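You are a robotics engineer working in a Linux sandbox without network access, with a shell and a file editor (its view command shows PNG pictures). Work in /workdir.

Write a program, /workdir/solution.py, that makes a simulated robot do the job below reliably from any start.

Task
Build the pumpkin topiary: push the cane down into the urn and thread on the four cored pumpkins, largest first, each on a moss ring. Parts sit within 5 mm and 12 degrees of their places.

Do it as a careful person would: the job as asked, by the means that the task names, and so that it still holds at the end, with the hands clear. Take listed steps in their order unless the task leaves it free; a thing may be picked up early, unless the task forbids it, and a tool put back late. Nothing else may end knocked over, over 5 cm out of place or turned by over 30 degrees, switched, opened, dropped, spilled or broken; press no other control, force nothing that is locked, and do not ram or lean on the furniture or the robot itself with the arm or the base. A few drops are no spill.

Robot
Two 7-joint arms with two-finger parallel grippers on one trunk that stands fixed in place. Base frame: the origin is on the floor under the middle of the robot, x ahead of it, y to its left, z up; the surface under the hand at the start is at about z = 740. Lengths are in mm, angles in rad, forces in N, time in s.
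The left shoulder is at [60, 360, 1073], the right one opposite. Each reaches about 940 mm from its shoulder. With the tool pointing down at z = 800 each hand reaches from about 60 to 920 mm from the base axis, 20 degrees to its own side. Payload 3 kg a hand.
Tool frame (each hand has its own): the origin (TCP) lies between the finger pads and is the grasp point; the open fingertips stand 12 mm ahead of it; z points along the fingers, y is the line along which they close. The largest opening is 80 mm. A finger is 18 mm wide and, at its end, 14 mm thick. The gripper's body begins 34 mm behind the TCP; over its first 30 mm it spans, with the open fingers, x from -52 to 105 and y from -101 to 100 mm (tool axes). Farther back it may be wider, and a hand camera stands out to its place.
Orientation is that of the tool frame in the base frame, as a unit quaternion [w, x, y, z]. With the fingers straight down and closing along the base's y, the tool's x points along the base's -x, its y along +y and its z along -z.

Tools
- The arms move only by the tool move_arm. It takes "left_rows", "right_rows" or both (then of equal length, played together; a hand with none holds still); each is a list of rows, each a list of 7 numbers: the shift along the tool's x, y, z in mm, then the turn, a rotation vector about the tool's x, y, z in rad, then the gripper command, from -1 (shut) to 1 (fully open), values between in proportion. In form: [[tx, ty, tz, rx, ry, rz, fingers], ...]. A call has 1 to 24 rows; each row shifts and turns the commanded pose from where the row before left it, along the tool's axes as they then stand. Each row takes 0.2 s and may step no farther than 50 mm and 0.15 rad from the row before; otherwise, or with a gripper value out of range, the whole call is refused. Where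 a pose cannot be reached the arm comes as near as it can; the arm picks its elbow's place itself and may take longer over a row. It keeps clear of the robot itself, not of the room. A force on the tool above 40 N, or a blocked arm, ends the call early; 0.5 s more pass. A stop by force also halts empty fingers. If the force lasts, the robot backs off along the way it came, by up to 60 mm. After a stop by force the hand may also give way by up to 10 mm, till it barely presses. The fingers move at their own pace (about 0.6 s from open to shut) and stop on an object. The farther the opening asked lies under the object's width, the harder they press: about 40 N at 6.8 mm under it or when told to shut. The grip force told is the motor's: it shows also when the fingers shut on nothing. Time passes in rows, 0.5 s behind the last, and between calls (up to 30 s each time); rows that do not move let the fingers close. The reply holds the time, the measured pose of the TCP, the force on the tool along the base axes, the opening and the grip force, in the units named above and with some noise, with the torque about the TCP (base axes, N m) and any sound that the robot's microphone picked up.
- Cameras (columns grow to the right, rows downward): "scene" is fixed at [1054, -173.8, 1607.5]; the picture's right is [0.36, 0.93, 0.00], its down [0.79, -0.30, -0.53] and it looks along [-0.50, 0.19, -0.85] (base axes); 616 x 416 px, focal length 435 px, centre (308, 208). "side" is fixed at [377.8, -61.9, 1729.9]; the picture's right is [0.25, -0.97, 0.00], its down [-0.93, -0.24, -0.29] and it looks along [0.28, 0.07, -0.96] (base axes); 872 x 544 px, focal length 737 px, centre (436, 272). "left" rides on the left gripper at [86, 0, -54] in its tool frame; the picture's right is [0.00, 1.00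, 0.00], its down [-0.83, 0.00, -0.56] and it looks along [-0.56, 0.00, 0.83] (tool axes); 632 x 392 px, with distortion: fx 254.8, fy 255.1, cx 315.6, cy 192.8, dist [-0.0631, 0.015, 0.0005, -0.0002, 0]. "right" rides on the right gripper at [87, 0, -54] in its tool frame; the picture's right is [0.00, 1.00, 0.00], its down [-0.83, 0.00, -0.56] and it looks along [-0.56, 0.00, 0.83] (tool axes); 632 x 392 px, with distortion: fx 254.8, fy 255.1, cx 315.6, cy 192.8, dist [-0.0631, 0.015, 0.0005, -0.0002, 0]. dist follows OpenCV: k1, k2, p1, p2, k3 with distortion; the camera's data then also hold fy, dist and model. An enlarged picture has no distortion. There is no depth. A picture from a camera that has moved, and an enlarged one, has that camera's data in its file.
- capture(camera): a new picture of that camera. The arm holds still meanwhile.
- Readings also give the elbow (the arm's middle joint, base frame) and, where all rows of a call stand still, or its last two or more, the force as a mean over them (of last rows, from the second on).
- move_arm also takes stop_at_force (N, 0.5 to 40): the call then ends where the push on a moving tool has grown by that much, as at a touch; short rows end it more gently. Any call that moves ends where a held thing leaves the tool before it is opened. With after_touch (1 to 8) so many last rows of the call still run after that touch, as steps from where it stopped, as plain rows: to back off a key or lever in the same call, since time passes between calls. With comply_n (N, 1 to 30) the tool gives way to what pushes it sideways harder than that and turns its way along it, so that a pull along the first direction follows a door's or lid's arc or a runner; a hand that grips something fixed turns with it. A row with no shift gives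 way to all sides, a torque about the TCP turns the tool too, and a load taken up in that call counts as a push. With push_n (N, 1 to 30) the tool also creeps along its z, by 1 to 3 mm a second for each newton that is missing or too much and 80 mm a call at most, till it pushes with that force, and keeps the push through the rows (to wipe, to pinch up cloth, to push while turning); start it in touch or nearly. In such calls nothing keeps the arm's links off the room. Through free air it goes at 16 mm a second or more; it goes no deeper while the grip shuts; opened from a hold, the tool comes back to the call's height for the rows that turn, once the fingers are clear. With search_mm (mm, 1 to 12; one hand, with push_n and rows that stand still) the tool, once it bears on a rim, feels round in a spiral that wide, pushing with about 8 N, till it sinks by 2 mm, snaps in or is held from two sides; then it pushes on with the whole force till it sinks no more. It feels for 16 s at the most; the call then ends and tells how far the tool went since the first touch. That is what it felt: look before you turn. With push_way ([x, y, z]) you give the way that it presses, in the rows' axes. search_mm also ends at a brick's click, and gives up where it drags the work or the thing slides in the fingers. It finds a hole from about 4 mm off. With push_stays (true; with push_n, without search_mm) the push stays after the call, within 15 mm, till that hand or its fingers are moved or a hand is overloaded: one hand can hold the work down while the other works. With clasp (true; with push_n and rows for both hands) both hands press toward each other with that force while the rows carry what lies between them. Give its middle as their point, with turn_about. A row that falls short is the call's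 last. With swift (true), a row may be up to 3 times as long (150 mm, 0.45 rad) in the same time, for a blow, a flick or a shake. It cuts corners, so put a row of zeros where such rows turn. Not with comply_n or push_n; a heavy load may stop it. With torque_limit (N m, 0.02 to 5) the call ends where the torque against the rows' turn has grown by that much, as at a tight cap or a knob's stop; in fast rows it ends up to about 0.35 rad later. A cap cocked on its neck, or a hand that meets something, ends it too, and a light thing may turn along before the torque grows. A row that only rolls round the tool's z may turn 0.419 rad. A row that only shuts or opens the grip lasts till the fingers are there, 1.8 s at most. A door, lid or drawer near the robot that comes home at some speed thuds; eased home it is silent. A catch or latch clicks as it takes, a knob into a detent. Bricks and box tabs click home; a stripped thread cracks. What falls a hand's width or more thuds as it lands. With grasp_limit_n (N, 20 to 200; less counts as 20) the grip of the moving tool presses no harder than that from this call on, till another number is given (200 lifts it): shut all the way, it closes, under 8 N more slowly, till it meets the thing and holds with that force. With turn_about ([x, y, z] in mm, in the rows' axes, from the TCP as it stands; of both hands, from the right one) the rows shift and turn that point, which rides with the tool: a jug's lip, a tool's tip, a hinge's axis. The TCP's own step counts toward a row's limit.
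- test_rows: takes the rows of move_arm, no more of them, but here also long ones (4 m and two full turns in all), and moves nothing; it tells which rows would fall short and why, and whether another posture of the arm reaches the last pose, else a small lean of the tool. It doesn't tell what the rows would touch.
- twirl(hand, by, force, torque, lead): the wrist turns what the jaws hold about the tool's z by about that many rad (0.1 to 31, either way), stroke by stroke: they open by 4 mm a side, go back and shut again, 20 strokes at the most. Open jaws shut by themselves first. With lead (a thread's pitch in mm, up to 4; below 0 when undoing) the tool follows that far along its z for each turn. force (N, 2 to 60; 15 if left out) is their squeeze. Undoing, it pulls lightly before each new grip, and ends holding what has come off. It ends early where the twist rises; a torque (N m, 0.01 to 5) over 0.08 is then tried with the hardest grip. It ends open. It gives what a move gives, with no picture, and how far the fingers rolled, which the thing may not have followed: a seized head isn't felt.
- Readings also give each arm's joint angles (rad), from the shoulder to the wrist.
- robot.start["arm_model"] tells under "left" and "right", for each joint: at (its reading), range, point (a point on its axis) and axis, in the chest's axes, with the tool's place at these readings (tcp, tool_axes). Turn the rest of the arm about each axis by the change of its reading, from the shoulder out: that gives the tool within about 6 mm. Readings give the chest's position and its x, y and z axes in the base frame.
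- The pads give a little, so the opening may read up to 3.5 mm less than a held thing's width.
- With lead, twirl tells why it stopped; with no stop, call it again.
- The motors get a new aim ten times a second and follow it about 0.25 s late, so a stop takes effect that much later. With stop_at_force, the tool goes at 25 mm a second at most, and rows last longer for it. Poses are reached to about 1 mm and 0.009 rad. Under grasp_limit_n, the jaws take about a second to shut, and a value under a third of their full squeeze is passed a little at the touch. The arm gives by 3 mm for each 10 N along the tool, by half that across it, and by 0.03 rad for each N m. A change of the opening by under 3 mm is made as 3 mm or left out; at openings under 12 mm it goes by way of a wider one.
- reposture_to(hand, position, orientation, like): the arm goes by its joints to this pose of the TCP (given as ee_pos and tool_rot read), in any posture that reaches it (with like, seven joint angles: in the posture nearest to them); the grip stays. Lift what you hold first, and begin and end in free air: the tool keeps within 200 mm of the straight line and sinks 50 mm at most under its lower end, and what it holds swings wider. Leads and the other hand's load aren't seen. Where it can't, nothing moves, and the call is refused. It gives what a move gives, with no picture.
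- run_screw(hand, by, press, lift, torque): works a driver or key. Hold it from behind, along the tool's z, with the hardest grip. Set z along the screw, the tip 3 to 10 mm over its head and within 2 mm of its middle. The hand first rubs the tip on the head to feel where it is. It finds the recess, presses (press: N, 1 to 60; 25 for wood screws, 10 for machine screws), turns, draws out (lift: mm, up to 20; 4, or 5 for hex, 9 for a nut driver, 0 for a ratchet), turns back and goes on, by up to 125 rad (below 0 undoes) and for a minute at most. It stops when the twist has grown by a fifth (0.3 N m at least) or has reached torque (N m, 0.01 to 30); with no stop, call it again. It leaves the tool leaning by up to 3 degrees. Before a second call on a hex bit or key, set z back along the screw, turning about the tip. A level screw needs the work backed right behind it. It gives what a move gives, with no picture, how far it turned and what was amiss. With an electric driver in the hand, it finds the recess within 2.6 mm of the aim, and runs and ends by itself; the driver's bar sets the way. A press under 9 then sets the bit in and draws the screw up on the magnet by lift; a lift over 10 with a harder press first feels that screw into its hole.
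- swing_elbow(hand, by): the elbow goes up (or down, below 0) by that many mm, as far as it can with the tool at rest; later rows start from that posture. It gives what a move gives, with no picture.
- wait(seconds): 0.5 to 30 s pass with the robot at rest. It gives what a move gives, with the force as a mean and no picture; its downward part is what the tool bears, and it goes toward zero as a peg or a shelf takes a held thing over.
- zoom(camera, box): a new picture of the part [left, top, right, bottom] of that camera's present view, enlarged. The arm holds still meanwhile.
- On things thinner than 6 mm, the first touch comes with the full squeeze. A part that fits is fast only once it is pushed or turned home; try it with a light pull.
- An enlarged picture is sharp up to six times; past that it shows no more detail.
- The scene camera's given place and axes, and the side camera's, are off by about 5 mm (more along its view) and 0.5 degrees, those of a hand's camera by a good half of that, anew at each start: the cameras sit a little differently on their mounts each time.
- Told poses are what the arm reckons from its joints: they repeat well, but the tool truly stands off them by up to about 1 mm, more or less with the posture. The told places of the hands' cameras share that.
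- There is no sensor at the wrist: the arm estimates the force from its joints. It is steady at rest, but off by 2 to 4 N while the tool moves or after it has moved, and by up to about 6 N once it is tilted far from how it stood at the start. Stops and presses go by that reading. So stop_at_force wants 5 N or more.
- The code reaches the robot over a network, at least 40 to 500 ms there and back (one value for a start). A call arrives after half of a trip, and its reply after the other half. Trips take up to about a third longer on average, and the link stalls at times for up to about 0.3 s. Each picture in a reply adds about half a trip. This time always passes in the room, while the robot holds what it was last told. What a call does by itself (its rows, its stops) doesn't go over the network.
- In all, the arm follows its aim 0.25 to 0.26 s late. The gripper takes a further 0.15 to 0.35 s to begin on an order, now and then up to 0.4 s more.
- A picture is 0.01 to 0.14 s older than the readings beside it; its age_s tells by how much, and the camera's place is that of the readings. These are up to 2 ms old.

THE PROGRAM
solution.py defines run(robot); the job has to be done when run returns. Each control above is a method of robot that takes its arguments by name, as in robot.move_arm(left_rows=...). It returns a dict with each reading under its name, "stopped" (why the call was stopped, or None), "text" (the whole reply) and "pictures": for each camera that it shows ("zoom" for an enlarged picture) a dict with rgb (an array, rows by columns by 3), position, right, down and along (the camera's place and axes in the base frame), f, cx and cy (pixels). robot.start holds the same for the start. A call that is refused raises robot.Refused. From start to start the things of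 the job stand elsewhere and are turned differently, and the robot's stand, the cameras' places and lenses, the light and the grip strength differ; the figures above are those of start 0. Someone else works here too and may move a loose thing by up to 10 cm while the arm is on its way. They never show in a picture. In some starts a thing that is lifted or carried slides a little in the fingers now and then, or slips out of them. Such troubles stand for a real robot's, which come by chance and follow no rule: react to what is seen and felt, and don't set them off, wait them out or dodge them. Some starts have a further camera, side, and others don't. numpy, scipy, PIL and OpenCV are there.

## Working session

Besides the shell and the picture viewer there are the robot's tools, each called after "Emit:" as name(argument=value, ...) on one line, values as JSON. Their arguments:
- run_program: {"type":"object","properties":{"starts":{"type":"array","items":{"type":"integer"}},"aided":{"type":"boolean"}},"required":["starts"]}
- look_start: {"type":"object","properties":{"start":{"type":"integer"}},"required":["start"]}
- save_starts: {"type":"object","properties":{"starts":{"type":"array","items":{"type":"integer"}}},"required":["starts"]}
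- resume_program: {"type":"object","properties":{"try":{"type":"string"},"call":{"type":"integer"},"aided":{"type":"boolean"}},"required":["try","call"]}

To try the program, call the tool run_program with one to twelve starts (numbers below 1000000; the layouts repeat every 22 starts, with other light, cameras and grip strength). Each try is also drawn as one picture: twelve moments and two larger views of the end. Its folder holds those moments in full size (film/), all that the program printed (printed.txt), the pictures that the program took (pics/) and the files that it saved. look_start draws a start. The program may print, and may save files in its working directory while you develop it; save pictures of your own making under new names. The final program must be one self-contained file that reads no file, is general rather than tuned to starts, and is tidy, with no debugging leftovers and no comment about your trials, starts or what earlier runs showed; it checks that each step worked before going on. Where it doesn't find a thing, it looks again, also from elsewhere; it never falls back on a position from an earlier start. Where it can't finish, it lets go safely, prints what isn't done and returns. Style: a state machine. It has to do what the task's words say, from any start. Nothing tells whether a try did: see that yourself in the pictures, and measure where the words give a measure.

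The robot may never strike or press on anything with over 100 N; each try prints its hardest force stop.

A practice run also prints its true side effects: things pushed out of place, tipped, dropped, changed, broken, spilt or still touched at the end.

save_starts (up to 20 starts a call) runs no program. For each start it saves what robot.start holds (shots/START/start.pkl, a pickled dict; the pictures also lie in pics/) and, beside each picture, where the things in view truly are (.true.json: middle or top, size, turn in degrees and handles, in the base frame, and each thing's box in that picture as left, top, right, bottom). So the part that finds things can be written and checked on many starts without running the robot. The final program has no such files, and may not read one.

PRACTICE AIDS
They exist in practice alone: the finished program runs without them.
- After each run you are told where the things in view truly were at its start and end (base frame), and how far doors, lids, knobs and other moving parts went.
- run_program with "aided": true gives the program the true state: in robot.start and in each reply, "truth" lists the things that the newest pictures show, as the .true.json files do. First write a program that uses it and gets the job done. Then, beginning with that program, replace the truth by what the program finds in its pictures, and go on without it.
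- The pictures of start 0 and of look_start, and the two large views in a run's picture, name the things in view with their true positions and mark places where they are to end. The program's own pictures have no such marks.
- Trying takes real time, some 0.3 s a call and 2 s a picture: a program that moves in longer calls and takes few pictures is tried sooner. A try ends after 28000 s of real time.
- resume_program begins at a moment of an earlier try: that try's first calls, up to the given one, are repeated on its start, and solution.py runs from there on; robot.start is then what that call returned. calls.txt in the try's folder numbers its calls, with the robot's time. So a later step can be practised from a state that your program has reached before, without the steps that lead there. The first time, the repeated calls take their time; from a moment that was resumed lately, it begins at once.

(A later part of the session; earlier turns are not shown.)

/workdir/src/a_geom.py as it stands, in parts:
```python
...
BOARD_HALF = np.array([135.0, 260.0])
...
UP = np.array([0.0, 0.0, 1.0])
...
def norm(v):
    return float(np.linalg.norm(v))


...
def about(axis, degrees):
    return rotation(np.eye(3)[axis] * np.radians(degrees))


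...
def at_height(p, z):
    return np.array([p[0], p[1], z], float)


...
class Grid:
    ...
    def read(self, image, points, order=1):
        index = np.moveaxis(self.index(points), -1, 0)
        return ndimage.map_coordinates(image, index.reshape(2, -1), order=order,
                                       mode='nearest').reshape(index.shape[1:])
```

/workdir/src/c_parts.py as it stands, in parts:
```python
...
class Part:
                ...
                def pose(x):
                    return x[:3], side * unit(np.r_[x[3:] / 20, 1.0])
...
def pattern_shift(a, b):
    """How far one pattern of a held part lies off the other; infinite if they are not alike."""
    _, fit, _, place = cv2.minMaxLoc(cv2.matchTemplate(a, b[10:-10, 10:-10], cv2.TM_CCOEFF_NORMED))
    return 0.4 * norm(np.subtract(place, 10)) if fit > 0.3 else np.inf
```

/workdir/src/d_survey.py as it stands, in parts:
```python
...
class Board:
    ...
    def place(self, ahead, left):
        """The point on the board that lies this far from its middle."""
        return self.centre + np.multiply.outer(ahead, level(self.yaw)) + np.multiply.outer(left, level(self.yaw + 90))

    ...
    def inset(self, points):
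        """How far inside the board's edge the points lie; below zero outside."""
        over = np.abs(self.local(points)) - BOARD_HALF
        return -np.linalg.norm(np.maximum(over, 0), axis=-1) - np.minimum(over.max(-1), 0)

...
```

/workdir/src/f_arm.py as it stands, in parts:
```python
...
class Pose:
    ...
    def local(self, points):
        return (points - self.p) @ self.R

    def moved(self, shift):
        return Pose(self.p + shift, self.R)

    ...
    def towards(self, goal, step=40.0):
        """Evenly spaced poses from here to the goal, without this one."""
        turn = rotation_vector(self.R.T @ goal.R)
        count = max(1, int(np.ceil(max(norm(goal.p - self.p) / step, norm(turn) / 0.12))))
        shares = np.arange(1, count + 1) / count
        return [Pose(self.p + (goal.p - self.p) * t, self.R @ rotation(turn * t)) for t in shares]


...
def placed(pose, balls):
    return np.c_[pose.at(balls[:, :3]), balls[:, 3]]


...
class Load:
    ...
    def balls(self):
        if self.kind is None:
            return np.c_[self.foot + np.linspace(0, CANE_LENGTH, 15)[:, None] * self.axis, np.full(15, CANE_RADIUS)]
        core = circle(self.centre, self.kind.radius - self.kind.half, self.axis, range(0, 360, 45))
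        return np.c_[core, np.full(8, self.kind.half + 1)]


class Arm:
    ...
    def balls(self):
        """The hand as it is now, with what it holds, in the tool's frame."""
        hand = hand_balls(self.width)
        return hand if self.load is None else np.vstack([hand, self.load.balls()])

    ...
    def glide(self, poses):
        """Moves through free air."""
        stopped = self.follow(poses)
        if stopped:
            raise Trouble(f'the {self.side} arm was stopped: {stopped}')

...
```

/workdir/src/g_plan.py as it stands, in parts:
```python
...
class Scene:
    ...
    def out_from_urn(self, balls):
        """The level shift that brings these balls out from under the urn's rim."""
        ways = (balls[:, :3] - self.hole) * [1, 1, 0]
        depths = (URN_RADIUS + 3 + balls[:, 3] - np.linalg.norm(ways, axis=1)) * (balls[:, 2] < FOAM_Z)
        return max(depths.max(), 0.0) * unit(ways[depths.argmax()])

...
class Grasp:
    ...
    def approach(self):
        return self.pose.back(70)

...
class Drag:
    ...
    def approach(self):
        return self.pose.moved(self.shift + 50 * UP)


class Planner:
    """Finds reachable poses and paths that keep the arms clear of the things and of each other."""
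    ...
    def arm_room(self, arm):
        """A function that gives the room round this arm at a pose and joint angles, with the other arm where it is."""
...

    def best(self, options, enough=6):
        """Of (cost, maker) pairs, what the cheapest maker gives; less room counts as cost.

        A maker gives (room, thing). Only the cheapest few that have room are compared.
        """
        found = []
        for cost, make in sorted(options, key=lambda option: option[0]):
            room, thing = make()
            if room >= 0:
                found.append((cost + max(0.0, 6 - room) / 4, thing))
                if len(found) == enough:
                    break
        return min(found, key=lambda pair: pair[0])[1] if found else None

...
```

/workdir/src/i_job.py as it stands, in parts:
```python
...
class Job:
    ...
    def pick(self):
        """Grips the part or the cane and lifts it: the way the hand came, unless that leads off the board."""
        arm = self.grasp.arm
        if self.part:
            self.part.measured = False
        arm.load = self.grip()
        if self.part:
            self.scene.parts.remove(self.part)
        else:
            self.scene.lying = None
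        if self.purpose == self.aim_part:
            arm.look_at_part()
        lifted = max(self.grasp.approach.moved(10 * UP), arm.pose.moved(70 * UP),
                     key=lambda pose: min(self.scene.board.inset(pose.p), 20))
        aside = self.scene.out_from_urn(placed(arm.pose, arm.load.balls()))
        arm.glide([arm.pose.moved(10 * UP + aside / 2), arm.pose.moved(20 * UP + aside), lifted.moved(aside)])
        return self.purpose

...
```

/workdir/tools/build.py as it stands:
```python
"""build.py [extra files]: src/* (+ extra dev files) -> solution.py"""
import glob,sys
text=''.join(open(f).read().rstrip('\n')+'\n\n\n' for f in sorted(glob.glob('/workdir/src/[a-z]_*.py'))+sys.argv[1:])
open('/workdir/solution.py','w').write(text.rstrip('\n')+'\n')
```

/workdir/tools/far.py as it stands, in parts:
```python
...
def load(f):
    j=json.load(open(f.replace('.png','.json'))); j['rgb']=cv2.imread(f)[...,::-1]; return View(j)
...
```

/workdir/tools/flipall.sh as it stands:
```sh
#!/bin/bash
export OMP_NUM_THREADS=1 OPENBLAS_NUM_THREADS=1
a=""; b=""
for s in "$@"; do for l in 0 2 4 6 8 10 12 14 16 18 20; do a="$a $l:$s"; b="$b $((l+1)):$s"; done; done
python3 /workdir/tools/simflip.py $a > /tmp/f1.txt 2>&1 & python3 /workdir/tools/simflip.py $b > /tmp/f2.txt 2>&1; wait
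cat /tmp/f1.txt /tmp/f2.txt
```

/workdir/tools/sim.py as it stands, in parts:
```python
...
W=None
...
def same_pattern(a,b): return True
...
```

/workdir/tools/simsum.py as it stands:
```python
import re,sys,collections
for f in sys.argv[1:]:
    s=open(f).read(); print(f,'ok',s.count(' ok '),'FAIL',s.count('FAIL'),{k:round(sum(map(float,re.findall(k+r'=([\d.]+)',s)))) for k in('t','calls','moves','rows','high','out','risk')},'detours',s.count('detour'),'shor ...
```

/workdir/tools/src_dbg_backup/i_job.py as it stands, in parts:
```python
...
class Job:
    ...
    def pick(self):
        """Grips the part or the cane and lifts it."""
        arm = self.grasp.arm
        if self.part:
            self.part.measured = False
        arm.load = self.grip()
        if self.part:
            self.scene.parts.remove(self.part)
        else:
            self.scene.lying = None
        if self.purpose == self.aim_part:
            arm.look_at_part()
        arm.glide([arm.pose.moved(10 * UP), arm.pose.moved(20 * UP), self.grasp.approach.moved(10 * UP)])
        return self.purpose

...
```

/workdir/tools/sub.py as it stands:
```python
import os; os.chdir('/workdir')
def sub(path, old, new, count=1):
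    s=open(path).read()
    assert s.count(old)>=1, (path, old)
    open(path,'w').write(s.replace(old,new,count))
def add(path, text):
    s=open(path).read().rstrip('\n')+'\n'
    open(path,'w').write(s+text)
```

```bash
cd /workdir && python3 - <<'E'
exec(open('/workdir/tools/sub.py').read())
g='/workdir/src/g_plan.py'; i='/workdir/src/i_job.py'
sub(g,'''    def best(self, options, enough=6):''','''    def lifting(self, arm, approach):
        """Poses that lift what the arm has just gripped, and keep it over the board.

        From the board's edge it is first brought inward, low; elsewhere it goes the way the hand came, or straight up.
        """
        start, board, room = arm.pose, self.scene.board, self.arm_room(arm)
        aside = self.scene.out_from_urn(placed(start, arm.load.balls()))
        freed = [start.moved(10 * UP + aside / 2), start.moved(20 * UP + aside)]
        inner = board.place(*np.clip(board.local(start.p), 60 - BOARD_HALF, BOARD_HALF - 60))
        inward = at_height(inner - start.p, 0)
        for rise, turn, share in itertools.product((28, 50), (0, 30, -30), (1.0, 0.7)) if norm(inward) > 15 else ():
            edge = start.moved(rise * UP + aside)
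            inside = edge.moved(share * about(2, turn) @ inward)
            path = [edge, *edge.towards(inside, 25.0), inside.moved((70 - rise) * UP)]
            if all(q is not None and room(pose, q) > 2 for pose, q in zip(path, map(arm.kinematics.posture, path))):
                return freed + path
        lifted = max(approach.moved(10 * UP), start.moved(70 * UP), key=lambda pose: min(board.inset(pose.p), 20))
        return freed + [lifted.moved(aside)]

    def best(self, options, enough=6):''')
sub(i,'''        """Grips the part or the cane and lifts it: the way the hand came, unless that leads off the board."""''','''        """Grips the part or the cane and lifts it."""''')
sub(i,'''        lifted = max(self.grasp.approach.moved(10 * UP), arm.pose.moved(70 * UP),
                     key=lambda pose: min(self.scene.board.inset(pose.p), 20))
        aside = self.scene.out_from_urn(placed(arm.pose, arm.load.balls()))
        arm.glide([arm.pose.moved(10 * UP + aside / 2), arm.pose.moved(20 * UP + aside), lifted.moved(aside)])
''','''        arm.glide(self.planner.lifting(arm, self.grasp.approach))
''')
E
grep -n "BOARD_HALF =" src/*.py; awk 'length>120' src/*.py; cat tools/sim.py | sed -n 1,140p; cat tools/simall.sh
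```

```text
src/a_geom.py:23:BOARD_HALF = np.array([135.0, 260.0])
"""Offline kinematic run of the whole Job with truth in place of vision.  sim.py [-v] layout[:seed] ..."""
import sys; ARGS=sys.argv[1:]; sys.argv=sys.argv[:1]
_n=__name__; __name__='sim'
exec(open('/workdir/tools/plantest.py').read())
import io,collections
VERBOSE='-v' in ARGS
W=None
class World:
    Refused=type('Refused',(Exception,),{})
    def __init__(s,layout,seed):
        s.rng=np.random.default_rng(seed*100+layout); s.S,_,arms=setup(layout); s.start=dict(arms[0].robot.start); s.rd=dict(s.start)
        s.K={a.side:a.kinematics for a in arms}; s.held={}; s.cane=s.S.lying.copy(); s.standing=False; s.stack=[]; s.parts=s.S.parts
        s.pslip=0.12*(seed%3==1); s.pmove=0.1*(seed%3==2); s.t=0; s.calls=0; s.pics=0; s.notes=[]; s.job=None; s.slid=False; s.carried=[]
        s.pose={h:Arm(s,h,s.rd).pose for h in s.K}; s.q={h:np.array(s.rd[h+'_joint angles']) for h in s.K}; s.w={h:80. for h in s.K}
    def reply(s,stopped=None):
        s.calls+=1; r=dict(stopped=stopped,text='',time_s=s.t)
        for h in s.K:
            x=Rotation.from_matrix(s.pose[h].R).as_quat(); r.update({h+'_ee_pos':list(s.pose[h].p),h+'_tool_rot':[x[3],*x[:3]],h+'_joint angles':list(s.q[h]),h+'_grip_width':s.w[h]})
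        return r
    def carry(s):
        for h,(o,a,b) in s.held.items():
            if o=='cane': s.cane=s.pose[h].at(a)
            else: o.centre,o.axis=s.pose[h].at(a),s.pose[h].R@b; s.carried.append((s.state,o.centre[2]-BOARD_Z,s.S.board.inset(o.centre)))
    def scatter(s,o,reach):
        B=s.S.board
        for k in range(999):
            if o=='cane':
                c=at_height(s.cane.mean(0),0)+np.r_[s.rng.uniform(-1,1,2)*(reach+k/5),BOARD_Z+4]; d=level(s.rng.uniform(0,360))*111.5; pts=np.linspace(c-d,c+d,12); r=6
            else:
                c=at_height(o.centre,0)+np.r_[s.rng.uniform(-1,1,2)*(reach+k/5),0]; pts=c[None]; r=o.kind.radius
            others=[(p.centre,p.kind.radius) for p in s.parts if p is not o]+[(s.S.hole,48)]+[(B.place(REST_AHEAD,y),17) for y in(-62,62)]+([] if s.standing or o=='cane' else [(p,5) for p in np.linspace(*s.cane,12)])
            if B.inset(pts).min()>5 and all(np.linalg.norm((pts-p)[:,:2],axis=1).min()>r+q+2 for p,q in others): break
        if o=='cane': s.cane=np.array([c-d,c+d])
        else: o.centre,o.flat=at_height(c,BOARD_Z+o.kind.half),True; o.axis=UP*(np.sign(o.axis[2]) if reach>60 or o.kind in(RING,STEMMED) else s.rng.choice([1,1,-1]))
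    def move_arm(s,left_rows=None,right_rows=None,stop_at_force=None):
        h='left' if left_rows else 'right'; K=s.K[h]; cmd=s.pose[h]; rows=left_rows or right_rows; s.t+=.8
        drop=s.rng.integers(len(rows)) if h in s.held and len(rows)>8 and not stop_at_force and s.pose[h].p[2]<1000 and s.rng.random()<s.pslip and norm((s.pose[h].p-s.S.hole)[:2])>60 else -1
        for i,row in enumerate(rows):
            assert norm(row[:3])<=50 and norm(row[3:6])<=.15,row
            s.t+=max(.2,norm(row[:3])/25) if stop_at_force else .2
            cmd=Pose(cmd.at(row[:3]),cmd.R@rotation(row[3:6])); q=K.inverse(cmd,s.q[h])
            if q is None or (q<K.low-K.SPARE-[0,0,0,.25,0,0,0]).any() or (q>K.high+K.SPARE).any():
                s.notes.append(f'SHORT {s.state} {h} {None if q is None else q.round(2)}'); continue
            s.q[h],s.pose[h]=q,cmd; s.carry()
            if i==drop:
                o=s.held.pop(h)[0]; s.scatter(o,40); s.w[h]=0; s.notes.append('slip'); return s.reply('the held thing left the tool')
        want=(rows[-1][6]+1)*40; P=s.pose[h]
        if h in s.held and want>s.w[h]:
            o=s.held.pop(h)[0]
            if any(x[0] is o for x in s.held.values()): pass
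            elif o=='cane': s.standing=norm((s.cane.mean(0)-s.S.hole)[:2])<5
            elif s.standing and norm((o.centre-s.S.hole)[:2])<5:
                s.parts.remove(o); o.centre=at_height(s.S.hole,SEAT_Z[len(s.stack)]); s.stack.append(o); assert o.axis[2]>.9
            else: o.centre,o.axis,o.flat=at_height(o.centre,BOARD_Z+o.kind.half),UP*(1 if o.kind is RING else np.sign(o.axis[2])),True
        if h not in s.held:
            s.w[h]=want
            if want==0:
                o=next((p for p in s.parts if norm(p.centre-P.p)<15),None); d=unit(s.cane[1]-s.cane[0])
                if o: s.held[h]=(o,P.local(o.centre),o.axis@P.R); s.w[h]=2*o.kind.radius-1
                elif norm(np.cross(P.p-s.cane[0],d))<12: s.held[h]=('cane',P.local(s.cane),None); s.w[h]=6.7
        if s.state in('approach_part','approach_cane') and s.rng.random()<s.pmove/2:
            o=next((p for p in s.parts if s.job.part and norm(p.centre-s.job.part.centre)<9),'cane' if s.state=='approach_cane' else None)
            if o: s.scatter(o,70); s.notes.append('moved')
        return s.reply()
    def reposture_to(s,hand,position,orientation,like): s.q[hand]=np.array(like); s.t+=1; return s.reply()
    def pic(s,camera):
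        P=s.pose[camera]; r,d,a=(P.R@CAMERA_AXES).T; s.pics+=1; s.t+=.3
        return dict(s.start['pictures'][camera],position=P.at(CAMERA_AT),right=r,down=d,along=a)
    def capture(s,camera): return dict(pictures={camera:s.pic(camera)})
    def zoom(s,camera,box): return dict(pictures=dict(zoom=s.pic(camera)))
def find_board(v): return W.S.board
def find_urns(v,b): return [W.S.hole+[3,2,1.5]]
def find_hole(v,g): return W.S.hole.copy()
def find_rim(v,g,r): return at_height(W.S.hole,URN_RIM_Z)
def fit_mount(s,known=None): W.notes.append(f'cal{len(s)}'); return np.zeros(6),W.S.hole,0
def cloth_heights(*a): return W.S.ground.copy()
def find_parts(v,b): return [Part(p.kind,p.centre+[2,2,0],UP,measured=False) for p in W.parts if any(x.sees(p.centre,20) for x in v)]
def find_lying_cane(v,b): return W.cane+[2,0,-3]
def trace_outline(v,g,colour,least=.8):
    p=next((p for p in W.parts if p.kind.colour==colour and norm(p.centre-g)<25),None)
    return p and types.SimpleNamespace(p=p,hole=1 if abs(unit(v.position-p.centre)@p.axis)>.55 else None,stem=None)
def fit_part(o,c,b):
    p=o[0].p; W.notes+=[f'weak{len(o)}']*(not p.flat and (len(o)<3 or not any(x.hole for x in o) and c!='green'))
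    return Part(p.kind,p.centre+np.r_[W.rng.normal(0,.6,2),0 if p.flat else W.rng.normal(0,.7)],p.axis if p.flat else unit(p.axis+W.rng.normal(0,.03,3)),p.flat)
def spot_part(v,part,reach): return next((p.centre for p in W.parts+W.stack if p.kind is part.kind and norm(p.centre-part.centre)<reach),None)
def groove_pattern(*a): return 1
def confirm_part(v,p): return spot_part(v,p,4)
def same_pattern(a,b): return True
def find_tip(v,g): return at_height(W.S.hole,CANE_TOP_Z) if W.standing else None
def trace_cane(v,a,b,slack):
    e=W.cane if (W.cane[1]-W.cane[0])@(b-a)>0 else W.cane[::-1]; d=unit(e[1]-e[0])
    if max(norm(np.cross(p-e[0],d)) for p in(a,b))>slack+6: return None
    return np.array([at_height(W.S.hole,807),at_height(W.S.hole,990.5)]) if W.standing else e
def _wrap(name):
    f=getattr(Job,name)
    @functools.wraps(f)
    def g(self):
        W.state=name; W.states[name]+=1; t=W.t
        try: return f(self)
        finally:
            W.times[name]+=W.t-t
            if VERBOSE: sys.stderr.write(f'{W.t:.0f} {name} {self.part and (self.part.kind.name,self.part.centre)}\n')
    setattr(Job,name,g)
import inspect as _i
for _k,_f in list(vars(Job).items()):
    if callable(_f) and _k not in('run','__init__','approach','grip') and len(_i.signature(_f).parameters)==1: _wrap(_k)
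_drag=Job.drag
def _dr(self):
    c=self.part.centre.copy(); sh=self.grasp.shift; r=_drag(self); o=min(W.parts,key=lambda p:norm(p.centre-c)); o.centre=at_height(o.centre+.7*sh,BOARD_Z+o.kind.half); o.flat=True; o.axis=UP*np.sign(o.axis[2]); W.notes.append('drag'); return r
_dr.__name__='drag'; Job.drag=_dr
_det=Planner.way_out
def _d(self,arm,goal): r=_det(self,arm,goal); W.notes.append(f'detour:{W.state}:{r is not None}'); return r
Planner.way_out=_d
def simulate(layout,seed):
    global W
    W=World(layout,seed); W.states=collections.Counter(); W.times=collections.Counter(); W.job=Job(W); out=io.StringIO(); t0=time.process_time()
    with contextlib.redirect_stdout(out): W.job.run()
    ok=[p.kind for p in W.stack]==list(STACK); lines=collections.Counter(out.getvalue().split('\n')[:-2])
    print(f'{layout}:{seed}','ok' if ok else 'FAIL',f't={W.t:.0f} calls={W.calls} pics={W.pics} cpu={time.process_time()-t0:.0f} moves={W.states["set_down"]} rows={sum(c[0]!="thread" for c in W.carried)} high={sum(c[0]!="thread" and c[1]>190 for c in W.carried)} out={sum(c[1]>110 and c[2]<0 for c in W.carried)}',
          ' '.join(f'{k}x{v}' if v>1 else k for k,v in collections.Counter(W.notes).items())[:300],{k:v for k,v in lines.items() if 'lost what' not in k and 'no longer' not in k} or '',flush=True)
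if _n=='__main__':
    for a in ARGS:
        if a!='-v': simulate(*map(int,(a+':0').split(':')[:2]))
#!/bin/bash
# simall.sh seed...  : all layouts offline on two processes
export OMP_NUM_THREADS=1 OPENBLAS_NUM_THREADS=1
a=""; b=""
for s in "$@"; do for l in 0 2 4 6 8 10 12 14 16 18 20; do a="$a $l:$s"; b="$b $((l+1)):$s"; done; done
python3 /workdir/tools/sim.py $a > /tmp/sim1.txt 2>&1 & python3 /workdir/tools/sim.py $b > /tmp/sim2.txt 2>&1; wait
cat /tmp/sim1.txt /tmp/sim2.txt
```

```bash
cd /workdir && python3 - <<'E'
exec(open('/workdir/tools/sub.py').read())
s='/workdir/tools/sim.py'
sub(s,"def same_pattern(a,b): return True","def pattern_shift(a,b): return 0.\ndef same_pattern(a,b): return True")
sub(s,"def simulate(layout,seed):","""if hasattr(Planner,'lifting'):
  _lift=Planner.lifting
  def _l(self,arm,ap):
    r=_lift(self,arm,ap); B=self.scene.board; i0,i1=B.inset(arm.pose.p),B.inset(r[-1].p)
    if i0<45: W.notes.append(f"L{(arm.load.kind.name[:2] if arm.load.kind else 'ca')}{i0:.0f}>{i1:.0f}{'' if len(r)>3 else '!'}")
    return r
  Planner.lifting=_l
def simulate(layout,seed):""")
sub(s,"""out={sum(c[1]>110 and c[2]<0 for c in W.carried)}'""","""out={sum(c[1]>110 and c[2]<0 for c in W.carried)} risk={sum(np.exp(-max(c[2]+15,0)/(.2*c[1]+5)) for c in W.carried if c[0]!="thread" and c[1]>45):.1f}'""")
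E
bash tools/simall.sh 0 > /tmp/f; python3 tools/simsum.py /tmp/f; cut -c1-8,70-250 /tmp/f | sed 's/cal[0-9x]* //g'
```

```text
/tmp/f ok 22 FAIL 0 {'t': 14037, 'calls': 5766, 'moves': 35, 'rows': 5165, 'high': 2282, 'out': 0, 'risk': 477} detours 9 short 0 troubles 0
0:0 ok t risk=22.5 weak2 Lsm17>60 Lca34>50 Lla15>60 Lme-14>60 Lmo7>60 Lst27>60 
2:0 ok trisk=17.0 weak2x2 Lca35>57 Lme-17>37 detour:set_down:True Lsm-14>60 Lmo16>60 Lst21>60 
4:0 ok t risk=18.6 weak2 Lca35>60 Lla8>60 Lme34>60 Lmo14>60 Lsm31>60 Lmo-4>60 Lst37>60 
6:0 ok t risk=26.1 weak2x2 Lca35>60 Lmo29>60 Lmo-6>60 Lst-16>60 
8:0 ok trisk=15.4 weak2x3 Lca35>60 Lme-20>60 Lmo-7>51 Lmo-12>50 
10:0 ok  risk=16.8 weak4 Lca35>60 Lme-14>60 Lsm8>60 Lmo22>60 Lst15>60 
12:0 ok  risk=15.0 Lca35>60 Lmo11>60 Lme29>60 Lmo24>60 Lsm5>60 Lmo34>60 Lst25>60 
14:0 ok 0 risk=23.3 weak2 Lca35>60 Lla-14>60 Lmo31>60 Lmo13>60 Lsm3>60 Lmo25>60 
16:0 ok 0 risk=21.1 Lmo31>51 Lca35>60 Lla6>29 Lmo9>60 Lsm9>60 Lmo25>60 Lst12>46 
18:0 ok 0 risk=15.6 weak2x3 Lmo-11>60 Lsm-60>60 Lca35>60 Lmo-13>60 Lmo-5>60 
20:0 ok 0 risk=26.6 weak2x2 Lca33>49 Lla28>60 Lmo11>60 Lmo18>60 Lsm-19>60 Lmo-6>60 
1:0 ok trisk=15.8 weak2x2 Lca35>60 Lmo19>60 Lla29>60 Lme-18>60 Lmo9>60 Lmo-7>40 
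3:0 ok t risk=30.5 weak2x2 Lca35>60 Lmo27>60 Lla3>60 Lme-13>60 Lmo35>60 Lsm16>43 detour:aim_part:True Lmo-9>60 
5:0 ok t risk=46.5 weak2 Lca34>52 Lla23>60 detour:approach_part:True Lmo16>60 Lsm19>60 Lmo-10>60 Lst30>60 detour:aim_part:True 
7:0 ok t0 risk=55.5 weak2x2 Lca34>50 Lla27>60 Lmo44>60 Lme-10>60 detour:set_down:Truex2 detour:examine:Truex2 Lmo-8>60 Lmo40>60 Lst17>60 detour:aim_part:True 
9:0 ok t risk=16.3 weak2 Lsm33>52 Lca35>52 Lmo43>60 Lme-16>60 Lmo18>60 Lmo2>60 
11:0 ok  risk=18.6 weak2x2 Lca35>60 Lla30>60 Lmo8>60 Lme29>60 Lmo-8>60 Lsm15>60 Lmo-11>60 
13:0 ok  risk=15.2 weak2 Lca35>60 Lla33>60 Lme15>60 Lmo29>60 Lmo-8>60 
15:0 ok  risk=14.4 Lca34>60 Lla-14>60 Lmo28>60 Lmo22>60 
17:0 ok  risk=16.0 Lca35>60 detour:aim_cane:True Lla28>60 detour:check_stack:Truex2 Lme33>60 Lsm14>60 Lmo20>60 Lst34>60 
19:0 ok  risk=14.5 Lca36>60 Lmo22>49 Lmo3>60 Lmo28>60 Lsm28>60 Lmo10>60 
21:0 ok  risk=15.5 Lca35>52 Lme28>60 Lmo17>60 Lsm9>60 Lmo1>60 
```

```bash
cd /workdir && sed -i 's/if norm(inward) > 15 else ():/if norm(inward) > 30 else ():/' src/g_plan.py && bash tools/simall.sh 0 1 2 > /tmp/f; python3 tools/simsum.py /tmp/f; grep "{" /tmp/f | cut -c1-400
```

```text
/tmp/f ok 66 FAIL 0 {'t': 44690, 'calls': 18260, 'moves': 99, 'rows': 15403, 'high': 6799, 'out': 0, 'risk': 1417} detours 26 short 0 troubles 1
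8:1 ok t=743 calls=303 pics=147 cpu=15 moves=3 rows=249 high=73 out=0 risk=15.7 cal10x2 weak2x5 Lca35>35! slip Lme-20>60 detour:approach_part:False Lmo-7>60 Lmo-12>60 {'approach_part: the left arm finds no free way': 1}
```

```bash
cd /workdir && bash tools/flipall.sh 0 2>&1 | awk '{print $2}' | sort | uniq -c; grep -n "no free way" -B6 runs/032_start2007/log.txt | cut -c1-330; cat tools/fails.py | head -40
```

```text
     22 ok
80-339 aim_part t=554 cpu=0.3 ((44.4, ([ 1.5, -0. ,  3.2]), ([ 40.6,   0.2, -40.4]), 'foot', ([ 694.2,   15.6, 1005.4])), ['0.79@0.5', '0.84@0.5', 'pat0.77@0.8'])
81-346 thread t=562 cpu=0.0 
82-350 check_stack t=568 cpu=0.1 (('', []), ['0.82@2.1'])
83-353 advance t=568 cpu=0.0 
84-353 choose t=568 cpu=0.1 
85-353 plan_move t=568 cpu=0.1 
86:353 approach_part TROUBLE the left arm finds no free way [] 
import sys; _pat=sys.argv[1:]; sys.argv=sys.argv[:1]
exec(open('/workdir/tools/plantest.py').read())
np.set_printoptions(precision=2,suppress=True)
def restore(f):
    st=pickle.load(open('/workdir/shots/0/start.pkl','rb')); rd=dict(f['readings']); robot=types.SimpleNamespace(start=dict(rd,pictures=st['pictures']))
    arms=[Arm(robot,h,rd) for h in('left','right')]; S=Scene(); vars(S).update(f['scene']); S.board=f['board'] and Board(*f['board'])
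    S.parts=[Part(KINDS[p[0]],*p[1:]) for p in f['parts']]
    for a,l in zip(arms,f['loads']): a.load=l and Load(KINDS.get(l[0]),l[1],l[2])
    return S,Planner(S,arms),arms[f['side']=='right'],Pose(*f['goal'])
def fails(pattern):
    for fn in sorted(glob.glob(f'/workdir/runs/{pattern}/rec.pkl')):
        for f in pickle.load(open(fn,'rb')).get('fails',[]): yield fn.split('/')[-2],f
if __name__=='__main__':
  last=None
  for run,f in fails(_pat[0]):
    S,P,arm,goal=restore(f); K=arm.kinematics
    if last is not None and norm(last-arm.joints)<.01: continue
    last=arm.joints
    print(run,f['why'],'at',arm.pose.p.round(),'goal',goal.p.round(),'load',arm.load and arm.load.kind and arm.load.kind.name,'route now',P.route(arm,goal) is not None)
    print('   q',arm.joints,'nat',K.posture(arm.pose),'goal',K.posture(goal),'room',round(S.room(arm.body())),'gap',round(gap(arm.body(),P.other(arm).body())))
```

```bash
cd /workdir && python3 tools/build.py && cp solution.py tools/final_v2a.py && python3 tools/build.py tools/devhook.py && python3 -c "import ast;ast.parse(open('solution.py').read())"
```

```text
(no output)
```

Emit:
run_program(starts=[2012,2013,2014,2015,2016,2017,2018,2019,2021,2022,2023,2027])

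```text
start 2012: the program ran to its end; ended at 812 s after 428 calls; force stops 0; side effects: none; picture: runs/033_start2012/film.png
truly, at the start (base frame, mm): iron urn middle [739.0, 90.0, 782.0], turned -91.0 degrees; moss ring middle [743.0, 194.0, 759.0], turned -115.0 degrees; large cored pumpkin middle [732.0, -105.0, 771.0], turned -177.0 degrees; moss ring middle [749.0, 294.0, 759.0], turned 109.0 degrees; medium cored pumpkin middle [851.0, 257.0, 763.0], turned -129.0 degrees; moss ring middle [582.0, -79.0, 759.0], turned -1.0 degrees; small cored pumpkin middle [576.0, 283.0, 767.0], turned 117.0 degrees; moss ring middle [724.0, -4.0, 759.0], turned 153.0 degrees; stemmed cored pumpkin middle [818.0, -108.0, 771.0], turned 86.0 degrees; garden cane middle [599.0, 94.0, 768.0], turned 176.0 degrees; topiary board middle [699.0, 91.0, 754.0], turned -91.0 degrees; folded blue t-shirt middle [763.0, -313.0, 771.0], turned -89.0 degrees; folded blue t-shirt middle [761.0, -310.0, 750.0], turned -91.0 degrees
truly, at the end (base frame, mm): iron urn middle [739.0, 90.0, 782.0], turned -91.0 degrees; moss ring middle [740.0, 91.0, 815.0], turned -163.0 degrees; large cored pumpkin middle [739.0, 92.0, 842.0], turned 178.0 degrees; moss ring middle [737.0, 91.0, 919.0], turned 113.0 degrees; medium cored pumpkin middle [739.0, 91.0, 894.0], turned 161.0 degrees; moss ring middle [737.0, 92.0, 965.0], turned -1.0 degrees; small cored pumpkin middle [738.0, 91.0, 942.0], turned 108.0 degrees; moss ring middle [737.0, 91.0, 869.0], turned 108.0 degrees; stemmed cored pumpkin middle [738.0, 93.0, 991.0], turned 81.0 degrees; garden cane middle [739.0, 91.0, 879.0], turned -54.0 degrees; folded blue t-shirt middle [763.0, -313.0, 771.0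], turned -89.0 degrees; folded blue t-shirt middle [761.0, -310.0, 750.0], turned -91.0 degrees
approach_part: the medium pumpkin is no longer where it was
The topiary is built.

start 2013: the program ran to its end; ended at 693 s after 412 calls; force stops 0; side effects: none; picture: runs/033_start2013/film.png
truly, at the start (base frame, mm): iron urn middle [729.0, 96.0, 782.0], turned -49.0 degrees; moss ring middle [672.0, 223.0, 759.0], turned -165.0 degrees; large cored pumpkin middle [690.0, -140.0, 771.0], turned 139.0 degrees; moss ring middle [590.0, 273.0, 759.0], turned -105.0 degrees; medium cored pumpkin middle [822.0, 242.0, 769.0], turned -85.0 degrees; moss ring middle [572.0, 38.0, 756.0], turned 90.0 degrees; small cored pumpkin middle [749.0, 336.0, 767.0], turned -18.0 degrees; moss ring middle [861.0, -117.0, 755.0], turned 124.0 degrees; stemmed cored pumpkin middle [725.0, -28.0, 771.0], turned -133.0 degrees; garden cane middle [615.0, 90.0, 768.0], turned -176.0 degrees; topiary board middle [715.0, 90.0, 754.0], turned -90.0 degrees; folded blue t-shirt middle [763.0, -313.0, 771.0], turned -89.0 degrees; folded blue t-shirt middle [761.0, -310.0, 750.0], turned -91.0 degrees
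truly, at the end (base frame, mm): iron urn middle [729.0, 96.0, 782.0], turned -49.0 degrees; moss ring middle [730.0, 96.0, 815.0], turned 176.0 degrees; large cored pumpkin middle [728.0, 96.0, 842.0], turned 154.0 degrees; moss ring middle [730.0, 96.0, 869.0], turned -113.0 degrees; medium cored pumpkin middle [728.0, 96.0, 894.0], turned -47.0 degrees; moss ring middle [729.0, 95.0, 919.0], turned 77.0 degrees; small cored pumpkin middle [729.0, 97.0, 942.0], turned -32.0 degrees; moss ring middle [727.0, 97.0, 965.0], turned 160.0 degrees; stemmed cored pumpkin middle [728.0, 98.0, 991.0], turned -155.0 degrees; garden cane middle [729.0, 96.0, 879.0], turned -59.0 degrees
The topiary is built.

start 2014: the program ran to its end; ended at 725 s after 463 calls; force stops 0; side effects: none; picture: runs/033_start2014/film.png
truly, at the start (base frame, mm): iron urn middle [754.0, -19.0, 782.0], turned -91.0 degrees; moss ring middle [682.0, 82.0, 759.0], turned -99.0 degrees; large cored pumpkin middle [723.0, -227.0, 771.0], turned 74.0 degrees; moss ring middle [831.0, 192.0, 759.0], turned 101.0 degrees; medium cored pumpkin middle [823.0, 93.0, 769.0], turned -151.0 degrees; moss ring middle [595.0, 174.0, 759.0], turned -51.0 degrees; small cored pumpkin middle [755.0, 236.0, 767.0], turned -155.0 degrees; moss ring middle [611.0, -232.0, 759.0], turned -141.0 degrees; stemmed cored pumpkin middle [823.0, -115.0, 771.0], turned -169.0 degrees; garden cane middle [614.0, -18.0, 768.0], turned 179.0 degrees; topiary board middle [714.0, -19.0, 754.0], turned -91.0 degrees; folded blue t-shirt middle [763.0, -413.0, 771.0], turned -89.0 degrees; folded blue t-shirt middle [761.0, -410.0, 750.0], turned -91.0 degrees
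truly, at the end (base frame, mm): iron urn middle [754.0, -19.0, 782.0], turned -91.0 degrees; moss ring middle [754.0, -20.0, 815.0], turned -84.0 degrees; large cored pumpkin middle [754.0, -19.0, 842.0], turned 83.0 degrees; moss ring middle [754.0, -20.0, 919.0], turned 136.0 degrees; medium cored pumpkin middle [754.0, -19.0, 894.0], turned 165.0 degrees; moss ring middle [754.0, -19.0, 869.0], turned -42.0 degrees; small cored pumpkin middle [755.0, -19.0, 942.0], turned -153.0 degrees; moss ring middle [753.0, -19.0, 965.0], turned -132.0 degrees; stemmed cored pumpkin middle [755.0, -20.0, 991.0], turned -135.0 degrees; garden cane middle [754.0, -19.0, 879.0], turned 59.0 degrees
aim_part: the left hand lost what it held
pick: the left hand lost what it held
The topiary is built.

start 2015: the program ran to its end; ended at 926 s after 448 calls; force stops 0; side effects: none; picture: runs/033_start2015/film.png
truly, at the start (base frame, mm): iron urn middle [792.0, -134.0, 782.0], turned -160.0 degrees; moss ring middle [590.0, 208.0, 756.0], turned 93.0 degrees; large cored pumpkin middle [769.0, -286.0, 771.0], turned -157.0 degrees; moss ring middle [681.0, -158.0, 759.0], turned 118.0 degrees; medium cored pumpkin middle [836.0, 174.0, 769.0], turned -151.0 degrees; moss ring middle [611.0, -262.0, 759.0], turned -176.0 degrees; small cored pumpkin middle [671.0, -5.0, 767.0], turned 90.0 degrees; moss ring middle [670.0, -265.0, 759.0], turned -90.0 degrees; stemmed cored pumpkin middle [782.0, 35.0, 771.0], turned 10.0 degrees; garden cane middle [615.0, -60.0, 768.0], turned 166.0 degrees; topiary board middle [715.0, -60.0, 754.0], turned -90.0 degrees
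truly, at the end (base frame, mm): iron urn middle [792.0, -134.0, 782.0], turned -160.0 degrees; moss ring middle [791.0, -133.0, 965.0], turned 83.0 degrees; large cored pumpkin middle [793.0, -134.0, 842.0], turned -106.0 degrees; moss ring middle [793.0, -134.0, 815.0], turned 127.0 degrees; medium cored pumpkin middle [792.0, -134.0, 894.0], turned -134.0 degrees; moss ring middle [791.0, -134.0, 919.0], turned -175.0 degrees; small cored pumpkin middle [792.0, -134.0, 942.0], turned 87.0 degrees; moss ring middle [791.0, -135.0, 869.0], turned -48.0 degrees; stemmed cored pumpkin middle [793.0, -135.0, 991.0], turned 1.0 degrees; garden cane middle [792.0, -135.0, 879.0], turned 69.0 degrees
pick: the left hand lost what it held
The topiary is built.

start 2016: the program ran to its end; ended at 816 s after 481 calls; force stops 0; side effects: none; picture: runs/033_start2016/film.png
truly, at the start (base frame, mm): iron urn middle [747.0, 111.0, 782.0], turned -91.0 degrees; moss ring middle [797.0, 359.0, 759.0], turned 102.0 degrees; large cored pumpkin middle [853.0, -90.0, 766.0], turned -94.0 degrees; moss ring middle [652.0, 281.0, 759.0], turned -23.0 degrees; medium cored pumpkin middle [778.0, 209.0, 769.0], turned -81.0 degrees; moss ring middle [601.0, -37.0, 759.0], turned 165.0 degrees; small cored pumpkin middle [579.0, 305.0, 767.0], turned -18.0 degrees; moss ring middle [593.0, -101.0, 759.0], turned 7.0 degrees; stemmed cored pumpkin middle [732.0, 21.0, 771.0], turned -147.0 degrees; garden cane middle [607.0, 113.0, 768.0], turned -180.0 degrees; folded blue t-shirt middle [763.0, -313.0, 771.0], turned -89.0 degrees; folded blue t-shirt middle [761.0, -310.0, 750.0], turned -91.0 degrees; topiary board middle [707.0, 112.0, 754.0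], turned -91.0 degrees
truly, at the end (base frame, mm): iron urn middle [747.0, 111.0, 782.0], turned -91.0 degrees; moss ring middle [746.0, 110.0, 919.0], turned 102.0 degrees; large cored pumpkin middle [747.0, 111.0, 842.0], turned -13.0 degrees; moss ring middle [746.0, 111.0, 815.0], turned -60.0 degrees; medium cored pumpkin middle [747.0, 111.0, 894.0], turned -115.0 degrees; moss ring middle [748.0, 110.0, 869.0], turned 125.0 degrees; small cored pumpkin middle [747.0, 111.0, 942.0], turned -27.0 degrees; moss ring middle [746.0, 109.0, 965.0], turned 6.0 degrees; stemmed cored pumpkin middle [746.0, 110.0, 991.0], turned -123.0 degrees; garden cane middle [747.0, 111.0, 879.0], turned -57.0 degrees
approach_part: the small pumpkin is no longer where it was
The topiary is built.

start 2017: the program ran to its end; ended at 903 s after 552 calls; force stops 0; side effects: none; picture: runs/033_start2017/film.png
truly, at the start (base frame, mm): iron urn middle [748.0, 107.0, 782.0], turned -86.0 degrees; moss ring middle [585.0, 274.0, 759.0], turned 3.0 degrees; large cored pumpkin middle [871.0, -77.0, 765.0], turned 101.0 degrees; moss ring middle [644.0, 217.0, 759.0], turned -167.0 degrees; medium cored pumpkin middle [774.0, 3.0, 769.0], turned -119.0 degrees; moss ring middle [751.0, 205.0, 759.0], turned -25.0 degrees; small cored pumpkin middle [774.0, 323.0, 767.0], turned -61.0 degrees; moss ring middle [764.0, -126.0, 759.0], turned 30.0 degrees; stemmed cored pumpkin middle [642.0, -114.0, 771.0], turned -161.0 degrees; garden cane middle [608.0, 98.0, 768.0], turned -178.0 degrees; folded blue t-shirt middle [763.0, -313.0, 771.0], turned -89.0 degrees; folded blue t-shirt middle [761.0, -310.0, 750.0], turned -91.0 degrees; topiary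 board middle [708.0, 104.0, 754.0], turned -86.0 degrees
truly, at the end (base frame, mm): iron urn middle [748.0, 107.0, 782.0], turned -86.0 degrees; moss ring middle [748.0, 106.0, 919.0], turned -4.0 degrees; large cored pumpkin middle [747.0, 107.0, 842.0], turned 127.0 degrees; moss ring middle [748.0, 108.0, 869.0], turned -163.0 degrees; medium cored pumpkin middle [747.0, 108.0, 894.0], turned -92.0 degrees; moss ring middle [749.0, 108.0, 815.0], turned -54.0 degrees; small cored pumpkin middle [747.0, 107.0, 942.0], turned -136.0 degrees; moss ring middle [747.0, 109.0, 965.0], turned 46.0 degrees; stemmed cored pumpkin middle [747.0, 108.0, 991.0], turned -150.0 degrees; garden cane middle [747.0, 107.0, 879.0], turned -58.0 degrees
set_down: the right hand lost what it held
pick: the right hand lost what it held
aim_part: the left hand lost what it held
aim_part: the left hand lost what it held
The topiary is built.

start 2018: the program ran to its end; ended at 657 s after 394 calls; force stops 0; side effects: none; picture: runs/033_start2018/film.png
truly, at the start (base frame, mm): iron urn middle [712.0, -19.0, 782.0], turned 68.0 degrees; moss ring middle [577.0, 290.0, 759.0], turned -14.0 degrees; large cored pumpkin middle [854.0, -126.0, 771.0], turned 158.0 degrees; moss ring middle [663.0, 164.0, 759.0], turned 4.0 degrees; medium cored pumpkin middle [749.0, 253.0, 769.0], turned 132.0 degrees; moss ring middle [820.0, 9.0, 759.0], turned -91.0 degrees; small cored pumpkin middle [812.0, 350.0, 767.0], turned 112.0 degrees; moss ring middle [692.0, -144.0, 759.0], turned 23.0 degrees; stemmed cored pumpkin middle [600.0, -77.0, 771.0], turned 13.0 degrees; garden cane middle [612.0, 87.0, 768.0], turned 97.0 degrees; folded blue t-shirt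 middle [763.0, -313.0, 771.0], turned -89.0 degrees; topiary board middle [712.0, 92.0, 754.0], turned -87.0 degrees; folded blue t-shirt middle [761.0, -310.0, 750.0], turned -91.0 degrees
truly, at the end (base frame, mm): iron urn middle [712.0, -19.0, 782.0], turned 68.0 degrees; moss ring middle [710.0, -19.0, 965.0], turned -31.0 degrees; large cored pumpkin middle [712.0, -19.0, 842.0], turned 178.0 degrees; moss ring middle [710.0, -19.0, 919.0], turned -18.0 degrees; medium cored pumpkin middle [711.0, -18.0, 894.0], turned 130.0 degrees; moss ring middle [712.0, -20.0, 869.0], turned 38.0 degrees; small cored pumpkin middle [712.0, -18.0, 942.0], turned 103.0 degrees; moss ring middle [711.0, -18.0, 815.0], turned -4.0 degrees; stemmed cored pumpkin middle [712.0, -19.0, 991.0], turned 8.0 degrees; garden cane middle [712.0, -19.0, 879.0], turned 72.0 degrees
The topiary is built.

start 2019: the program ran to its end; ended at 606 s after 374 calls; force stops 0; side effects: none; picture: runs/033_start2019/film.png
truly, at the start (base frame, mm): iron urn middle [735.0, 162.0, 782.0], turned -88.0 degrees; moss ring middle [576.0, 310.0, 759.0], turned -157.0 degrees; large cored pumpkin middle [811.0, -59.0, 771.0], turned 0.0 degrees; moss ring middle [754.0, 46.0, 759.0], turned -72.0 degrees; medium cored pumpkin middle [732.0, 390.0, 769.0], turned 179.0 degrees; moss ring middle [679.0, 35.0, 759.0], turned -88.0 degrees; small cored pumpkin middle [809.0, 399.0, 767.0], turned 162.0 degrees; moss ring middle [650.0, 113.0, 759.0], turned -179.0 degrees; stemmed cored pumpkin middle [613.0, -66.0, 771.0], turned 56.0 degrees; garden cane middle [595.0, 157.0, 768.0], turned -179.0 degrees; topiary board middle [695.0, 161.0, 754.0], turned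 -88.0 degrees
truly, at the end (base frame, mm): iron urn middle [735.0, 162.0, 782.0], turned -88.0 degrees; moss ring middle [734.0, 162.0, 965.0], turned -163.0 degrees; large cored pumpkin middle [735.0, 162.0, 842.0], turned 16.0 degrees; moss ring middle [734.0, 161.0, 869.0], turned -45.0 degrees; medium cored pumpkin middle [735.0, 163.0, 894.0], turned 166.0 degrees; moss ring middle [734.0, 161.0, 919.0], turned -72.0 degrees; small cored pumpkin middle [735.0, 162.0, 942.0], turned 163.0 degrees; moss ring middle [735.0, 161.0, 815.0], turned 163.0 degrees; stemmed cored pumpkin middle [734.0, 162.0, 991.0], turned 55.0 degrees; garden cane middle [735.0, 162.0, 879.0], turned -55.0 degrees; folded blue t-shirt middle [763.0, -263.0, 771.0], turned -89.0 degrees; folded blue t-shirt middle [761.0, -260.0, 750.0], turned -91.0 degrees
The topiary is built.

start 2021: the program ran to its end; ended at 703 s after 463 calls; force stops 0; side effects: none; picture: runs/033_start2021/film.png
truly, at the start (base frame, mm): iron urn middle [735.0, -50.0, 782.0], turned -92.0 degrees; moss ring middle [798.0, 199.0, 759.0], turned -14.0 degrees; large cored pumpkin middle [747.0, -250.0, 771.0], turned -92.0 degrees; moss ring middle [571.0, 127.0, 759.0], turned 122.0 degrees; medium cored pumpkin middle [661.0, -168.0, 769.0], turned 164.0 degrees; moss ring middle [579.0, -198.0, 759.0], turned 90.0 degrees; small cored pumpkin middle [726.0, 184.0, 767.0], turned 133.0 degrees; moss ring middle [615.0, -275.0, 759.0], turned -109.0 degrees; stemmed cored pumpkin middle [644.0, -80.0, 771.0], turned -24.0 degrees; garden cane middle [596.0, -44.0, 768.0], turned 174.0 degrees; folded blue t-shirt middle [763.0, -463.0, 771.0], turned -89.0 degrees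; folded blue t-shirt middle [761.0, -460.0, 750.0], turned -91.0 degrees; topiary board middle [695.0, -48.0, 754.0], turned -92.0 degrees
truly, at the end (base frame, mm): iron urn middle [735.0, -50.0, 782.0], turned -92.0 degrees; moss ring middle [734.0, -50.0, 965.0], turned -13.0 degrees; large cored pumpkin middle [735.0, -51.0, 842.0], turned -99.0 degrees; moss ring middle [734.0, -50.0, 869.0], turned 123.0 degrees; medium cored pumpkin middle [735.0, -51.0, 894.0], turned 177.0 degrees; moss ring middle [734.0, -50.0, 815.0], turned 86.0 degrees; small cored pumpkin middle [734.0, -50.0, 942.0], turned 123.0 degrees; moss ring middle [736.0, -51.0, 919.0], turned -104.0 degrees; stemmed cored pumpkin middle [735.0, -49.0, 991.0], turned -30.0 degrees; garden cane middle [735.0, -50.0, 879.0], turned 63.0 degrees
pick: the right hand lost what it held
aim_part: the right hand lost what it held
The topiary is built.

start 2022: the program ran to its end; ended at 866 s after 519 calls; force stops 0; side effects: none; picture: runs/033_start2022/film.png
truly, at the start (base frame, mm): iron urn middle [691.0, -92.0, 782.0], turned 92.0 degrees; moss ring middle [774.0, 183.0, 759.0], turned 2.0 degrees; large cored pumpkin middle [757.0, -292.0, 771.0], turned -32.0 degrees; moss ring middle [568.0, 93.0, 757.0], turned -138.0 degrees; medium cored pumpkin middle [722.0, 47.0, 769.0], turned -126.0 degrees; moss ring middle [593.0, -249.0, 759.0], turned 48.0 degrees; small cored pumpkin middle [645.0, 217.0, 758.0], turned -62.0 degrees; moss ring middle [793.0, -56.0, 759.0], turned 63.0 degrees; stemmed cored pumpkin middle [799.0, 60.0, 771.0], turned -15.0 degrees; garden cane middle [612.0, -62.0, 768.0], turned 29.0 degrees; topiary board middle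 [712.0, -60.0, 754.0], turned -89.0 degrees
truly, at the end (base frame, mm): iron urn middle [691.0, -92.0, 782.0], turned 92.0 degrees; moss ring middle [689.0, -93.0, 919.0], turned -20.0 degrees; large cored pumpkin middle [691.0, -93.0, 842.0], turned 79.0 degrees; moss ring middle [690.0, -93.0, 965.0], turned 179.0 degrees; medium cored pumpkin middle [690.0, -92.0, 894.0], turned -178.0 degrees; moss ring middle [691.0, -93.0, 815.0], turned 49.0 degrees; small cored pumpkin middle [690.0, -93.0, 942.0], turned -56.0 degrees; moss ring middle [691.0, -92.0, 869.0], turned 102.0 degrees; stemmed cored pumpkin middle [691.0, -92.0, 991.0], turned -14.0 degrees; garden cane middle [691.0, -93.0, 879.0], turned 49.0 degrees
aim_part: the large pumpkin has tipped in the fingers
The topiary is built.

start 2023: the program ran to its end; ended at 638 s after 404 calls; force stops 0; side effects: none; picture: runs/033_start2023/film.png
truly, at the start (base frame, mm): iron urn middle [791.0, -65.0, 782.0], turned -88.0 degrees; moss ring middle [733.0, 192.0, 759.0], turned 104.0 degrees; large cored pumpkin middle [759.0, -225.0, 771.0], turned 166.0 degrees; moss ring middle [573.0, 182.0, 759.0], turned -169.0 degrees; medium cored pumpkin middle [817.0, 64.0, 769.0], turned 84.0 degrees; moss ring middle [691.0, 33.0, 759.0], turned -124.0 degrees; small cored pumpkin middle [831.0, 195.0, 767.0], turned 66.0 degrees; moss ring middle [639.0, -259.0, 759.0], turned -25.0 degrees; stemmed cored pumpkin middle [659.0, -111.0, 771.0], turned -83.0 degrees; garden cane middle [613.0, -55.0, 768.0], turned 179.0 degrees; topiary board middle [713.0, -52.0, 754.0], turned -88.0 degrees; folded blue t-shirt middle [763.0, -463.0, 771.0], turned -89.0 degrees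; folded blue t-shirt middle [761.0, -460.0, 750.0], turned -91.0 degrees
truly, at the end (base frame, mm): iron urn middle [791.0, -65.0, 782.0], turned -88.0 degrees; moss ring middle [789.0, -64.0, 919.0], turned 108.0 degrees; large cored pumpkin middle [791.0, -64.0, 842.0], turned 151.0 degrees; moss ring middle [790.0, -64.0, 965.0], turned -175.0 degrees; medium cored pumpkin middle [790.0, -64.0, 894.0], turned 55.0 degrees; moss ring middle [791.0, -63.0, 815.0], turned -149.0 degrees; small cored pumpkin middle [791.0, -64.0, 942.0], turned 68.0 degrees; moss ring middle [790.0, -63.0, 869.0], turned -19.0 degrees; stemmed cored pumpkin middle [791.0, -63.0, 991.0], turned -107.0 degrees; garden cane middle [791.0, -64.0, 879.0], turned 60.0 degrees
approach_part: the stemmed pumpkin is no longer where it was
The topiary is built.

start 2027: the program ran to its end; ended at 641 s after 411 calls; force stops 0; side effects: none; picture: runs/033_start2027/film.png
truly, at the start (base frame, mm): iron urn middle [782.0, 183.0, 782.0], turned 173.0 degrees; moss ring middle [821.0, 311.0, 759.0], turned -177.0 degrees; large cored pumpkin middle [580.0, -130.0, 771.0], turned 107.0 degrees; moss ring middle [783.0, 45.0, 759.0], turned 41.0 degrees; medium cored pumpkin middle [564.0, 305.0, 763.0], turned -126.0 degrees; moss ring middle [856.0, -136.0, 756.0], turned -106.0 degrees; small cored pumpkin middle [731.0, 347.0, 767.0], turned -138.0 degrees; moss ring middle [814.0, -59.0, 759.0], turned 54.0 degrees; stemmed cored pumpkin middle [669.0, 47.0, 771.0], turned 175.0 degrees; garden cane middle [612.0, 102.0, 768.0], turned -162.0 degrees
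truly, at the end (base frame, mm): iron urn middle [782.0, 183.0, 782.0], turned 173.0 degrees; moss ring middle [783.0, 184.0, 815.0], turned 147.0 degrees; large cored pumpkin middle [782.0, 184.0, 842.0], turned 96.0 degrees; moss ring middle [781.0, 183.0, 869.0], turned 56.0 degrees; medium cored pumpkin middle [782.0, 182.0, 894.0], turned -138.0 degrees; moss ring middle [781.0, 183.0, 965.0], turned -54.0 degrees; small cored pumpkin middle [782.0, 182.0, 942.0], turned -146.0 degrees; moss ring middle [782.0, 182.0, 919.0], turned 89.0 degrees; stemmed cored pumpkin middle [783.0, 183.0, 991.0], turned 178.0 degrees; garden cane middle [782.0, 183.0, 879.0], turned -71.0 degrees
The topiary is built.
```

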